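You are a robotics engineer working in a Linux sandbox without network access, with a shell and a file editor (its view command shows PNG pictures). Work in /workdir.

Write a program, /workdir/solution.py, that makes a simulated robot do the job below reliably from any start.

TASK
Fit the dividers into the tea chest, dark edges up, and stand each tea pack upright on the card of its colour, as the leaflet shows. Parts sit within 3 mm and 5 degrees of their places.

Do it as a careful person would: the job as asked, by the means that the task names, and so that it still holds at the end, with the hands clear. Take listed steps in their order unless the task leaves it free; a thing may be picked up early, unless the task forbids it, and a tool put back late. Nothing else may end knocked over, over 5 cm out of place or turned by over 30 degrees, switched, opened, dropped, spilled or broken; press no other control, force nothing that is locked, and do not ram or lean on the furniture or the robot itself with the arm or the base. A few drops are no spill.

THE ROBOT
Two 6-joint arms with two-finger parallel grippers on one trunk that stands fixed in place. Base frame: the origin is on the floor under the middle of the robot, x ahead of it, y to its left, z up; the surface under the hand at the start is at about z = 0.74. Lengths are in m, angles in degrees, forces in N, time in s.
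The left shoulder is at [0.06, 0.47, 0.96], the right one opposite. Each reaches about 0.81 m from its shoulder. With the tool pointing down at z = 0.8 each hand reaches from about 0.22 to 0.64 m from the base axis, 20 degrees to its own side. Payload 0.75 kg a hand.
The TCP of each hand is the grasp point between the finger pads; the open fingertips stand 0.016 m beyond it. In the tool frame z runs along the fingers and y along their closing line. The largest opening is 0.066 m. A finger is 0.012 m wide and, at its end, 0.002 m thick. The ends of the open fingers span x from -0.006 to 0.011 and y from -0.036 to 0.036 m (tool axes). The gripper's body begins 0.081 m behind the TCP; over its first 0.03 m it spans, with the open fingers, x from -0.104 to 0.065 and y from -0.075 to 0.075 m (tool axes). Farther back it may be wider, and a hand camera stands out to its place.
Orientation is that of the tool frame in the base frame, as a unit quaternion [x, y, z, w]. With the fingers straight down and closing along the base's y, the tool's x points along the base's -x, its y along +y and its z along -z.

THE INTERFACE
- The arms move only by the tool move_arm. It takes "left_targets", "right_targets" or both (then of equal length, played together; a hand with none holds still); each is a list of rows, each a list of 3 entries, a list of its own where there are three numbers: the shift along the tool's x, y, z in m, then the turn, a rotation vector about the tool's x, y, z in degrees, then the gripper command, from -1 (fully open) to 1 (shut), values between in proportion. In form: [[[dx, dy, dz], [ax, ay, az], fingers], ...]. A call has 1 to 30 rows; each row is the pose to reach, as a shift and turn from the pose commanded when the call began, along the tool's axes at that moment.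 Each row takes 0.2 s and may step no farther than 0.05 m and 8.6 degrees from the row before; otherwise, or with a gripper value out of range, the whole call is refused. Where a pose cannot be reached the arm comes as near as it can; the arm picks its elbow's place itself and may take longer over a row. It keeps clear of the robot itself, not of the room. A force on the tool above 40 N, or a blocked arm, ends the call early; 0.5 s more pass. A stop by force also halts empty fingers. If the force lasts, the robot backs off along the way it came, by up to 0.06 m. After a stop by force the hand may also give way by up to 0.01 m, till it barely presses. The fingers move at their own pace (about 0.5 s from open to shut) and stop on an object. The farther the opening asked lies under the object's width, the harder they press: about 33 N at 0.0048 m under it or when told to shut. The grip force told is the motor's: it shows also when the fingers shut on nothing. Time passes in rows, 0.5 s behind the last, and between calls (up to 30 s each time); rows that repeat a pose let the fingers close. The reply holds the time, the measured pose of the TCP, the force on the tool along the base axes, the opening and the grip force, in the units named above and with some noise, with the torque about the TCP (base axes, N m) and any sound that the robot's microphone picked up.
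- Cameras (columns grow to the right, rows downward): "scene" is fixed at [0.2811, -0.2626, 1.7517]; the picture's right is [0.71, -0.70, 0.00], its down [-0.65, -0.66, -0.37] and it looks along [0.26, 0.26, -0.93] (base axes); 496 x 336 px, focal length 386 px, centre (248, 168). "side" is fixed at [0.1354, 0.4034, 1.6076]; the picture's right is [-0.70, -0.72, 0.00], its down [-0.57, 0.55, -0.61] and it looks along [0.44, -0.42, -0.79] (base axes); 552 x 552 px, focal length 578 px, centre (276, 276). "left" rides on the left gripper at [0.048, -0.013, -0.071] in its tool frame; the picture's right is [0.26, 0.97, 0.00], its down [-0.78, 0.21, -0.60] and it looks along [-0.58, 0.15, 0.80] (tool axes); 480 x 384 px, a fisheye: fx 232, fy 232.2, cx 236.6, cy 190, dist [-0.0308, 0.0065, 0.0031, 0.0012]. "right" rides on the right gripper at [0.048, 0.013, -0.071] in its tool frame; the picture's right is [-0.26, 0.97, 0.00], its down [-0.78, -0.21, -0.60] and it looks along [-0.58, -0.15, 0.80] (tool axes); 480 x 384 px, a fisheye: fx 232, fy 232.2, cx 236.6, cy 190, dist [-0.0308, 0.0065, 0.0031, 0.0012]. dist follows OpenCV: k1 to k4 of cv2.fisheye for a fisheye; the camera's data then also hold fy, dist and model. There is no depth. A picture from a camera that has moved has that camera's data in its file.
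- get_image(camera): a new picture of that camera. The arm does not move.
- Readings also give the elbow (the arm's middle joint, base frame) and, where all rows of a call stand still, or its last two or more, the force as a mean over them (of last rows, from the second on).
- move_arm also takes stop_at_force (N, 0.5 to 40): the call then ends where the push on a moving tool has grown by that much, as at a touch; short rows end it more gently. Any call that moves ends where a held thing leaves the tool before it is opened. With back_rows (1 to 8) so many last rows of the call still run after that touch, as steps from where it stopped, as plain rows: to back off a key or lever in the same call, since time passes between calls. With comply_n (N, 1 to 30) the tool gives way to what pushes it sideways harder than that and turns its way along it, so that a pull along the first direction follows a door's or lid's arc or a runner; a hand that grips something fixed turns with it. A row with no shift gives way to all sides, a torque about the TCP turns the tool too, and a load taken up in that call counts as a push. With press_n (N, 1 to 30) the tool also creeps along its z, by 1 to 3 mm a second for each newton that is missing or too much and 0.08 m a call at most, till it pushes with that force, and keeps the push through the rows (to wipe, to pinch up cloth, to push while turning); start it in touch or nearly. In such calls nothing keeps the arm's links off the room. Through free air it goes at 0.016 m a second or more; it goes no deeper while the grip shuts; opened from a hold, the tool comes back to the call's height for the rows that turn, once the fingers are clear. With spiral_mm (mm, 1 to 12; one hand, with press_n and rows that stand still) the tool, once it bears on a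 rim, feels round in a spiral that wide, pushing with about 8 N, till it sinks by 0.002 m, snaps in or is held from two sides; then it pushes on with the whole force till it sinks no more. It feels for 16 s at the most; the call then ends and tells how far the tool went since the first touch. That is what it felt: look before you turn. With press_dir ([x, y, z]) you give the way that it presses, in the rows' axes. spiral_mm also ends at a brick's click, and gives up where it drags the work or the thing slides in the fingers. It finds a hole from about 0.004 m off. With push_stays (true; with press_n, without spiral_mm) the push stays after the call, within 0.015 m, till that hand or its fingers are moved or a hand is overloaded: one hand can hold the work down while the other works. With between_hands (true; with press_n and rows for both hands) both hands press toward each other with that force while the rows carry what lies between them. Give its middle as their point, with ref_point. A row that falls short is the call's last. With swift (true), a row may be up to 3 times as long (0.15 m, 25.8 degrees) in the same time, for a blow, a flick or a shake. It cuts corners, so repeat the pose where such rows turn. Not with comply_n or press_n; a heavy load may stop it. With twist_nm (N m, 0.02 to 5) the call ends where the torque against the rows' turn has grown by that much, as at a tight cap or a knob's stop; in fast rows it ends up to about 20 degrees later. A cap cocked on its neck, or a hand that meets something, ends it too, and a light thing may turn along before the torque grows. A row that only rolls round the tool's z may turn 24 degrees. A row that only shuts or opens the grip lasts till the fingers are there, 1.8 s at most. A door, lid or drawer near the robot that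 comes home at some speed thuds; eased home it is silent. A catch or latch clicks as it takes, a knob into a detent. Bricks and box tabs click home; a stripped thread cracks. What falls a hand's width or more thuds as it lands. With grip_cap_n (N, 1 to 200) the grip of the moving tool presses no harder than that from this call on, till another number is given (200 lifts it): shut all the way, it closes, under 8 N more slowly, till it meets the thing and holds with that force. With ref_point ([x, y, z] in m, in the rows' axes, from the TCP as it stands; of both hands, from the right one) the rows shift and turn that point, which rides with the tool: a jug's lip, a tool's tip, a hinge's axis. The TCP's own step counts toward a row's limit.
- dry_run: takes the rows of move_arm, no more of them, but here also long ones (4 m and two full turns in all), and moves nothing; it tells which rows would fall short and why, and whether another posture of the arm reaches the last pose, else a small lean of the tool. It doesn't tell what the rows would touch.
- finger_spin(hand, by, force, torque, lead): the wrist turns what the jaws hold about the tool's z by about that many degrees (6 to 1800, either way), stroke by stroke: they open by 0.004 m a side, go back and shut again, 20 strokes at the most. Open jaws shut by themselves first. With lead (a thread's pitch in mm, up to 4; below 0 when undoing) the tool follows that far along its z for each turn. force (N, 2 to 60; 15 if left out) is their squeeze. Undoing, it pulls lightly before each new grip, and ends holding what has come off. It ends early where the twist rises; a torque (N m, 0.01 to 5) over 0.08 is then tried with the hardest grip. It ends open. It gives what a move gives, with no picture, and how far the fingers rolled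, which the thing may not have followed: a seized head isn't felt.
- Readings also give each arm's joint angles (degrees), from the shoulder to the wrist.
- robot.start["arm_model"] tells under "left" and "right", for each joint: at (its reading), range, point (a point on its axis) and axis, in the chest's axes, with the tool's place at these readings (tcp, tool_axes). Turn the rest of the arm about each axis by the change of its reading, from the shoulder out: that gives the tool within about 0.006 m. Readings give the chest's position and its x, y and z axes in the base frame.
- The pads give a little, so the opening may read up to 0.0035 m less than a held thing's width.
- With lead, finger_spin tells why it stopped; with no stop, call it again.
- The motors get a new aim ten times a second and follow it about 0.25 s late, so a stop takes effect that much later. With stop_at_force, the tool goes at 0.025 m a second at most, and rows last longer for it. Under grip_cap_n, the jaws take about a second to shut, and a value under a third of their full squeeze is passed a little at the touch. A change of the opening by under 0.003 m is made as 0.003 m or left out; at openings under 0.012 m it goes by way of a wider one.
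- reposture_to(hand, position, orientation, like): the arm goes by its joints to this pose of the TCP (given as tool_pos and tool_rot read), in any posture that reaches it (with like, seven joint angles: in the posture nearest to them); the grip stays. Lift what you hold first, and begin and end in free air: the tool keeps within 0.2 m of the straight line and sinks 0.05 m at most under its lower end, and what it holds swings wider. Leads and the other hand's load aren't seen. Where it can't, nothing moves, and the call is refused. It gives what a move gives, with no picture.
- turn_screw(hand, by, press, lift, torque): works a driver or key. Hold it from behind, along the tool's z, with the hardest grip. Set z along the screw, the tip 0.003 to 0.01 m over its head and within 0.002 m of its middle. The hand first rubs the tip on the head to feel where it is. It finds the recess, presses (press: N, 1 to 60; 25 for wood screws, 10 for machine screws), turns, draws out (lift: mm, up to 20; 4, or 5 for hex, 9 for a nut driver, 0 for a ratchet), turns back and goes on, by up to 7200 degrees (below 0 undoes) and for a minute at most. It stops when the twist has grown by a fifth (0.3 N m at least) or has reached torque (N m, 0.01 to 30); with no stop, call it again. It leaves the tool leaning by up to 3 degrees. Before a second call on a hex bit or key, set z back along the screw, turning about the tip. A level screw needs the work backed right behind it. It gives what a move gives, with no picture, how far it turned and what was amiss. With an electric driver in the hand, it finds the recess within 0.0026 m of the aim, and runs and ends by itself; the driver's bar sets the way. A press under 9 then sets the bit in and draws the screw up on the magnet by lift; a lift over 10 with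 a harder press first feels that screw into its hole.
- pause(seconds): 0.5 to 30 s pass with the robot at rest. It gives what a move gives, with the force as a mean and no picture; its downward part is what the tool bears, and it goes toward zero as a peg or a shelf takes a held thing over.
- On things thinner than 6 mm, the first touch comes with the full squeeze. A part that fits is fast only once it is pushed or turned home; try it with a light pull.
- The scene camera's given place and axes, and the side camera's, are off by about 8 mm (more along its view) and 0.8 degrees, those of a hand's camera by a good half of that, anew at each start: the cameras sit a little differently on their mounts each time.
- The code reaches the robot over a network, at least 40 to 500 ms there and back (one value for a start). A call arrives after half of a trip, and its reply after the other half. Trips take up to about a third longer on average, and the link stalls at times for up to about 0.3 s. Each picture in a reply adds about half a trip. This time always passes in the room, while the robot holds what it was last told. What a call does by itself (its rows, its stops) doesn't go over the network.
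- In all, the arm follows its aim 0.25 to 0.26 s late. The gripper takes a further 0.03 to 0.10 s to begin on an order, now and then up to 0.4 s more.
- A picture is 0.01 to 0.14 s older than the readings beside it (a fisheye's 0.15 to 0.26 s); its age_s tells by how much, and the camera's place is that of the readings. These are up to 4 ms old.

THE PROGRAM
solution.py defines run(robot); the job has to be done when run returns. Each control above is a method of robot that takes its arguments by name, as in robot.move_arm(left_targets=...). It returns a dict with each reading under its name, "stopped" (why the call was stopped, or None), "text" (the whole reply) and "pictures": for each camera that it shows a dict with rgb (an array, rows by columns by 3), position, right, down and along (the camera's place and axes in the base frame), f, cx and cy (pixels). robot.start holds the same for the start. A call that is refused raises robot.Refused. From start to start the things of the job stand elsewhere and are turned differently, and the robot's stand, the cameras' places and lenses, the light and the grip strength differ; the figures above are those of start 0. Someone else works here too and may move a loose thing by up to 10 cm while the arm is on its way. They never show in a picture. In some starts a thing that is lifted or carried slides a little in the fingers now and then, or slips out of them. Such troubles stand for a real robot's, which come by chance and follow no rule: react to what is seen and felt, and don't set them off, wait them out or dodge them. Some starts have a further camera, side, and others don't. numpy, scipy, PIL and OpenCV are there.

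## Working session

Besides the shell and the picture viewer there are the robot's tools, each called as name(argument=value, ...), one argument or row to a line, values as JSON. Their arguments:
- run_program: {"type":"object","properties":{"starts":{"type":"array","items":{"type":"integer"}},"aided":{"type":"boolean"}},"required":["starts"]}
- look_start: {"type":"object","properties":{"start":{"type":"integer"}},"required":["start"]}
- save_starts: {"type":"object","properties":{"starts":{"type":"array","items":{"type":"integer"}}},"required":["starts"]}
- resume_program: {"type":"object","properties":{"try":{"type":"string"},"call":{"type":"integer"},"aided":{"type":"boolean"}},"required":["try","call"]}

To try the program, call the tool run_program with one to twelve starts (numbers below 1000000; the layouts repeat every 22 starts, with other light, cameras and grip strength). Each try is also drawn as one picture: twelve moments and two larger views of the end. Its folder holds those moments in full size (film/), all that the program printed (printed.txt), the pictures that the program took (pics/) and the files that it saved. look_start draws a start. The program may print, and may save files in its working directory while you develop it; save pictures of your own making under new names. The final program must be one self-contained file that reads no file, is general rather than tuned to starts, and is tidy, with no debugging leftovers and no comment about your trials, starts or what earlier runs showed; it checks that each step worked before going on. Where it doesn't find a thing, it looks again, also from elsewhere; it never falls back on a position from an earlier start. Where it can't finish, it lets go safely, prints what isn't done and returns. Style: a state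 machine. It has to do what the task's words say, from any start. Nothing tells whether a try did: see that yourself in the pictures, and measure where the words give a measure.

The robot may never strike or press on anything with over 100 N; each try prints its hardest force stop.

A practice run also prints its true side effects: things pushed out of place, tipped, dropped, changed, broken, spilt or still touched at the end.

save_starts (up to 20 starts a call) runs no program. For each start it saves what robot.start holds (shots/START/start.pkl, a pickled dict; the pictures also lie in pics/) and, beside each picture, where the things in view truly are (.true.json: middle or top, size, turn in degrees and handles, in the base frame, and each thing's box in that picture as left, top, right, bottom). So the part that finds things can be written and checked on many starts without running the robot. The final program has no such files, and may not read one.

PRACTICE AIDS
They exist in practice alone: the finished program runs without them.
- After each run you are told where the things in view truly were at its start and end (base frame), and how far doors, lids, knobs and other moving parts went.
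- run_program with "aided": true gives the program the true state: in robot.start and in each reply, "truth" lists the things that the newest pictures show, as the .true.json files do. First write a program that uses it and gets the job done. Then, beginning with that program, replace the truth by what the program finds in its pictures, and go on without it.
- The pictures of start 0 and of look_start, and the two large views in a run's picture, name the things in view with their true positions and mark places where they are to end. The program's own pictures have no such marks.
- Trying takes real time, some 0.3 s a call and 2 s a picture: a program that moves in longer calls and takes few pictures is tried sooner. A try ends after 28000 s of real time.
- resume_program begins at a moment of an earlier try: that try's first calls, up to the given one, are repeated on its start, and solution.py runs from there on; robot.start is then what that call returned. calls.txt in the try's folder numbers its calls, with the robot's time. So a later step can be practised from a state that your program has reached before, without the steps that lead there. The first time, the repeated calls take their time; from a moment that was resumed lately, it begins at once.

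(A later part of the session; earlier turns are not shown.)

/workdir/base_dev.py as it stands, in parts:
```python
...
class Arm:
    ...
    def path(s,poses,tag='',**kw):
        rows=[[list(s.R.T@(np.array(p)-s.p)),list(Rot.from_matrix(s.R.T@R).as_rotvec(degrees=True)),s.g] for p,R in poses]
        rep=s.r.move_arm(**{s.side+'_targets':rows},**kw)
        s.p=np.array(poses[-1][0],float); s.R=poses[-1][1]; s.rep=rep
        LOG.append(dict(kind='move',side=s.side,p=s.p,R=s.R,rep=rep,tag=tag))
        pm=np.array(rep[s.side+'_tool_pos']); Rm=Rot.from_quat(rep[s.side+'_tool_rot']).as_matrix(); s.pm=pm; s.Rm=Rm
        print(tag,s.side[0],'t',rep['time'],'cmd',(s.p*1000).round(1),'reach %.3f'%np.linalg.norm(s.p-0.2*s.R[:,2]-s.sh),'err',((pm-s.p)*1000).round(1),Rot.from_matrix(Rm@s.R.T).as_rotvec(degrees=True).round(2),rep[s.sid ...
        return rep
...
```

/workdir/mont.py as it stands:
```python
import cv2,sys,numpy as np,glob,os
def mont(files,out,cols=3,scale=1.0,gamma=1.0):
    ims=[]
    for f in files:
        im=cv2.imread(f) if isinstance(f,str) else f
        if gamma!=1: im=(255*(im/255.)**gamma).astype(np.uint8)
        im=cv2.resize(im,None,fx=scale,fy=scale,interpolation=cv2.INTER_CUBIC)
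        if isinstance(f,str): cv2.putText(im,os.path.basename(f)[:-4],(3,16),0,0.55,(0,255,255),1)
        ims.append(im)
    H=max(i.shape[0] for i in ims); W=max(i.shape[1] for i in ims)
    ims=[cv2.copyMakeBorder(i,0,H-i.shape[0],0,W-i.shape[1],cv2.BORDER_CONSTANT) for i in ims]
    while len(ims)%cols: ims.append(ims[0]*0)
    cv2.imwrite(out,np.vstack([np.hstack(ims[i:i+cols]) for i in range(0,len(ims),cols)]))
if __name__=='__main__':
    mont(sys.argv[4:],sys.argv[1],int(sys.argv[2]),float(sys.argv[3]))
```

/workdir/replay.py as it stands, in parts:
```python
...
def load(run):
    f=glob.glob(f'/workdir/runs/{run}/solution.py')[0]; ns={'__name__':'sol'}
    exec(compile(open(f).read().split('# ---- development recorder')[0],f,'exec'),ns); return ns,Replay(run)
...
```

View /workdir/v/a.png

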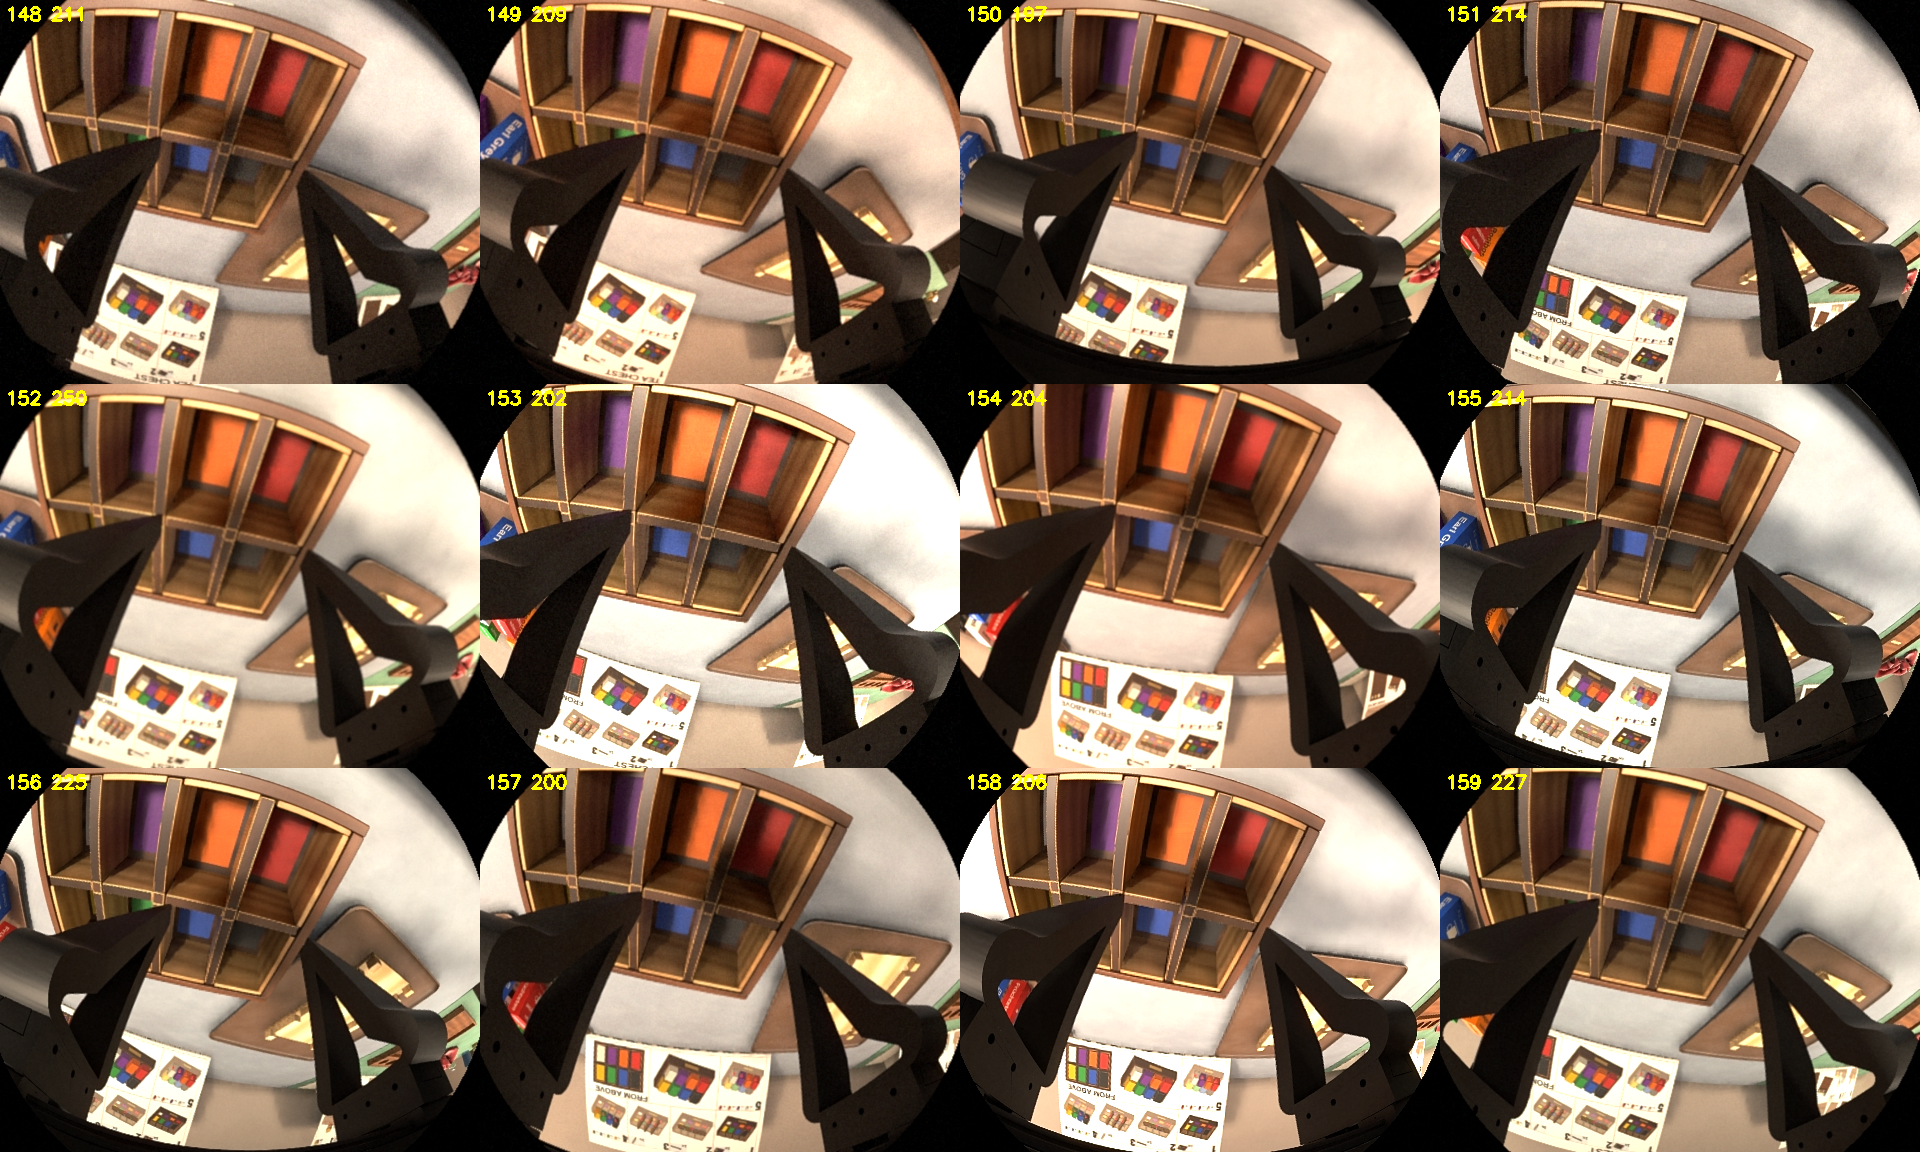

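View /workdir/v/b.png

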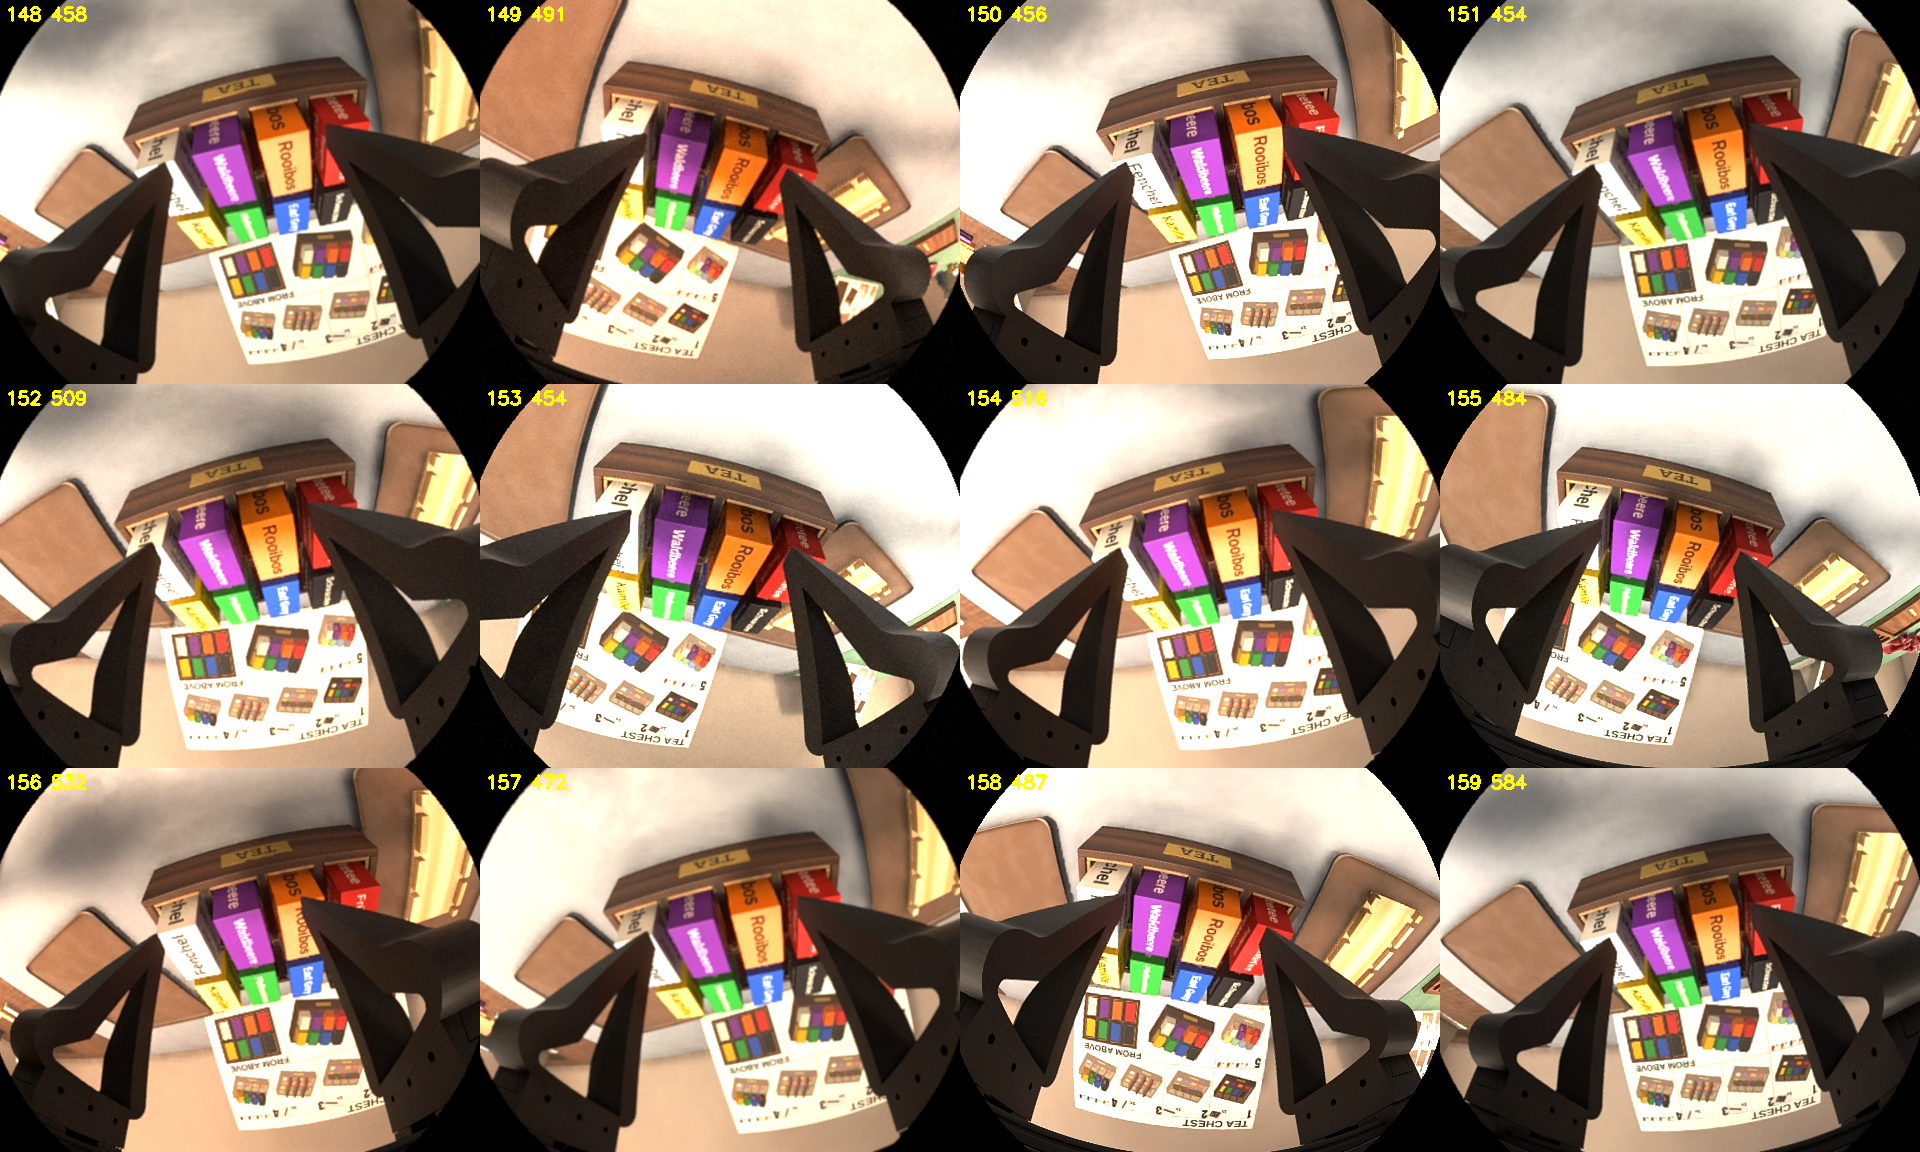

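```bash
cd /workdir && grep -n "left the tool" runs/059_start152/calls.txt runs/059_start159/calls.txt | cut -c1-250; head -5 runs/059_start159/calls.txt | cut -c1-200; cat pics.py; cat picreplay.py
```

```text
1 2.7 s reposture_to
2 5.2 s reposture_to
3 5.4 s get_image
4 12.4 s move_arm
5 13.5 s move_arm
"""pics.py RUN cols scale n n n: montage of the try's saved pictures"""
import sys,glob,cv2
from mont import mont
ims=[]
for a in sys.argv[4:]:
    f=glob.glob(f'/workdir/runs/{sys.argv[1]}/pics/{int(a):03d}_*.png')[0]
    im=cv2.resize(cv2.imread(f),(960,768),interpolation=cv2.INTER_CUBIC); cv2.putText(im,a,(5,25),0,0.8,(0,255,255),2); ims.append(im)
mont(ims,'/workdir/v/m.png',int(sys.argv[2]),float(sys.argv[3]))
"""picreplay.py RUN [program]: feed a try's saved pictures through the (dev) program; motions are taken as exact"""
import sys,os,pickle,glob,json,cv2,numpy as np,lib,traceback
from lib import fmt
run=sys.argv[1]; start=run.split('start')[1]
src=open(sys.argv[2]).read() if len(sys.argv)>2 else ''.join(open(f).read() for f in sorted(glob.glob('src_v8/[1-9]*.py')))
ns={}; exec(src.split('# ---- development recorder')[0],ns); inv=ns['inverse']
files=[f for f in sorted(glob.glob(f'runs/{run}/pics/*.png')) if '/000_' not in f]; cur={'n':0}
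d=f'/tmp/tr/{run}'; os.makedirs(d,exist_ok=True)
class Done(BaseException): pass
def P(*a): print(f"{cur['n']:4d}",*a)
ns['print']=lambda *a:P('PRINT',*a)
class Rob:
    class Refused(Exception): pass
    start=pickle.load(open(f'shots/{start}/start.pkl','rb'))
    def get_image(s,camera):
        if not files or camera not in files[0]: raise Done()
        f=files.pop(0); cur['n']=int(os.path.basename(f)[:3]); j=json.load(open(f[:-3]+'json')); j['rgb']=cv2.imread(f)[:,:,::-1]
        return {'pictures':{camera:j}}
A=ns['Arm']
def move(s,*t,**k):
    for x in t:
        if x is not s.frame and s.linkage.slack(x)<0: raise ns['Setback']('no reach')
    s.frame=t[-1]; s.angles=s.linkage.solve(t[-1],s.linkage.zero)
    if s.opening: s.width=s.opening
def grip(s,o,force=None):
    s.opening=o; s.width=o
def shut(arm,thing,width,force): arm.opening=0; arm.width=width-1.1
A.move=move; A.grip=grip; A.swing=lambda s,t:move(s,t); ns['shut']=shut
def wrap(cls,name,before=None,after=None):
    f=getattr(ns[cls],name)
    def g(*a,**k):
        if before: before(*a,**k)
        r=f(*a,**k)
        if after: after(r,*a,**k)
        return r
    g.__name__=name; setattr(ns[cls],name,g)
def afit(f,w,view,thing,frame,cov,*a,**k):
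    if not hasattr(view,'fits'): view.fits=[]; view.i=cur['n']
    view.fits.append((thing,f)); cur['view']=view
wrap('World','fit',after=afit)
def chosen(thing): return next((f for t,f in cur['view'].fits if t is thing and np.allclose(f.frame,thing.frame,atol=1e-7)),None)
def alook(r,F,*a):
    fs=[chosen(F.part),chosen(F.world.chest)]
    P('   SEEN',F.ends().ravel().round(1) if hasattr(F,'ends') else '',fmt(F.place()),'q',[f and round(float(f.quality),2) for f in fs],'tips',fmt(inv(F.part.local)@ns['FINGERTIPS']@ns['DOWN']))
    im=lib.canvas(cur['view'],2,gamma=0.6,mask=False)
    for f in fs: lib.drawfit(im,f)
    cv2.putText(im,str(cur['n']),(5,25),0,0.8,(0,255,255),2); cv2.imwrite(f"{d}/{cur['n']:04d}.jpg",im,[1,95])
wrap('Fitting','look',after=alook)
wrap('Fitting','__init__',after=lambda r,F,*a:P('   HELD tips',fmt(inv(F.part.local)@ns['FINGERTIPS']@ns['DOWN'])))
wrap('Part','error',after=lambda r,p:P('   CHECK',p.name,'%.1f'%r,fmt(inv(p.seat)@p.local)))
for cls in('DividerFitting','PackFitting'):
    for n,f in list(ns[cls].__dict__.items()):
        if callable(f) and n not in('cornered','ends','look'): wrap(cls,n,before=lambda *a,n=n,**k:P('  >',n))
for n,f in list(ns['Job'].__dict__.items()):
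    if callable(f) and f.__code__.co_argcount==1 and n not in('run','step_done','holding','beside_chest'): wrap('Job',n,before=lambda j,n=n:P('STATE',n,j.part and j.part.name))
if len(sys.argv)>3:
    def stop(*a): raise Done()
    wrap('Job',sys.argv[3],before=stop)
try: ns['run'](Rob())
except Done: pass
```

save_starts(
  starts=[152,159,156,154],
)

```text
shots/152: start.pkl, pics/000_scene.true.json, pics/000_right.true.json, pics/000_left.true.json, pics/000_side.true.json
shots/159: start.pkl, pics/000_scene.true.json, pics/000_right.true.json, pics/000_left.true.json, pics/000_side.true.json
shots/156: start.pkl, pics/000_scene.true.json, pics/000_right.true.json, pics/000_left.true.json, pics/000_side.true.json
shots/154: start.pkl, pics/000_scene.true.json, pics/000_right.true.json, pics/000_left.true.json, pics/000_side.true.json
```

```bash
cd /workdir && cat > campos.py <<'EOF'
import sys,glob,json,os
out=[]
for f in sorted(glob.glob(f'runs/{sys.argv[1]}/pics/*.json')):
    if 'true' in f: continue
    j=json.load(open(f)); n=os.path.basename(f)
    if int(sys.argv[2])<=int(n[:3])<=int(sys.argv[3]): out.append(f"{n[:3]}{n[4]}({j['position'][0]*100:.0f},{j['position'][1]*100:.0f},{j['position'][2]*100:.0f})")
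print(' '.join(out))
EOF
python3 campos.py 059_start152 40 200; echo; python3 campos.py 059_start159 228 590
```

```text
040l(50,15,96) 043l(50,26,106) 046l(40,33,91) 048l(40,33,86) 051l(40,33,83) 058l(34,35,90) 064r(40,-8,94) 067r(40,-8,89) 069r(40,-8,86) 078r(23,-9,93) 083l(59,36,92) 085l(59,36,88) 087l(59,37,85) 093l(32,7,92) 099l(32,7,89) 102l(32,6,88) 105l(32,6,85) 111l(32,6,92) 114l(53,37,93) 117l(53,37,89) 119l(53,37,85) 127l(52,30,103) 129l(41,22,100) 132l(50,43,101) 135l(54,37,93) 138l(54,37,89) 141l(53,37,85) 146l(24,-3,91) 156l(23,-4,88) 159l(25,-4,88) 163l(25,-4,85) 168l(25,-4,92) 171l(47,39,92) 175l(47,39,87) 180l(47,39,84) 185l(24,-8,88) 195l(23,-9,87) 198l(24,-8,87)

230l(33,33,91) 232l(33,33,86) 235l(33,33,83) 241l(39,30,90) 246r(44,-40,95) 248r(44,-40,90) 250r(44,-40,87) 254r(29,6,97) 260r(30,7,93) 262r(30,7,91) 264r(29,7,88) 270r(29,7,93) 272r(37,-22,96) 275r(37,-22,92) 277r(37,-22,88) 284r(43,-25,104) 286r(30,-18,101) 288r(39,-39,102) 291r(38,-22,97) 295r(38,-22,92) 300r(38,-22,88) 304r(30,1,98) 310r(31,2,94) 313r(31,1,92) 315r(31,2,90) 323r(31,2,95) 325r(56,-33,97) 329r(56,-33,92) 332r(56,-33,88) 336r(30,-4,98) 339r(31,-3,94) 345r(31,-3,92) 348r(31,-3,90) 353r(31,-3,90) 361r(31,-3,95) 363r(35,-39,96) 365r(35,-39,92) 369r(35,-39,88) 374r(30,-9,98) 379r(31,-8,94) 382r(31,-8,92) 384r(31,-8,90) 389r(31,-8,90) 395r(31,-8,95) 397r(47,-24,96) 399r(47,-24,92) 401r(47,-23,88) 405r(22,5,98) 410r(23,6,94) 412r(23,6,92) 415r(23,6,89) 420r(23,6,89) 428r(23,6,95) 430r(57,-25,96) 433r(57,-25,91) 437r(57,-24,87) 442r(22,1,98) 446r(23,1,94) 448r(23,1,92) 450r(23,2,90) 455r(23,1,89) 462r(23,1,95) 464r(23,1,95) 467r(23,2,92) 470r(23,2,90) 473r(23,2,90) 478r(23,1,90) 485r(23,2,95) 487r(36,-31,96) 490r(36,-31,92) 494r(36,-31,88) 499r(23,-4,98) 502r(23,-3,94) 504r(23,-4,92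) 506r(23,-3,90) 513r(23,-3,95) 515r(46,-32,96) 517r(46,-32,92) 522r(46,-32,88) 527r(23,-9,98) 530r(23,-8,94) 532r(23,-8,92) 534r(23,-8,90) 538r(23,-8,95) 540r(23,-8,95) 543r(23,-8,92) 546r(23,-8,90) 549r(23,-8,90) 558r(23,-8,96) 560r(29,6,94) 562r(31,2,94) 564r(31,-3,95) 566r(31,-8,95) 568r(23,6,95) 570r(23,2,94) 572r(23,-3,95) 574r(23,-8,95) 576r(15,-1,96) 584r(33,0,96)
```

```bash
cd /workdir && python3 pics.py 059_start152 3 0.5 119 127 135 && cp v/m.png v/m1.png && python3 pics.py 059_start159 3 0.5 277 284 291 && python3 -c "
import cv2,numpy as np
cv2.imwrite('v/m.png',np.vstack([cv2.imread('v/m1.png'),cv2.imread('v/m.png')]))"
```

```text
(no output)
```

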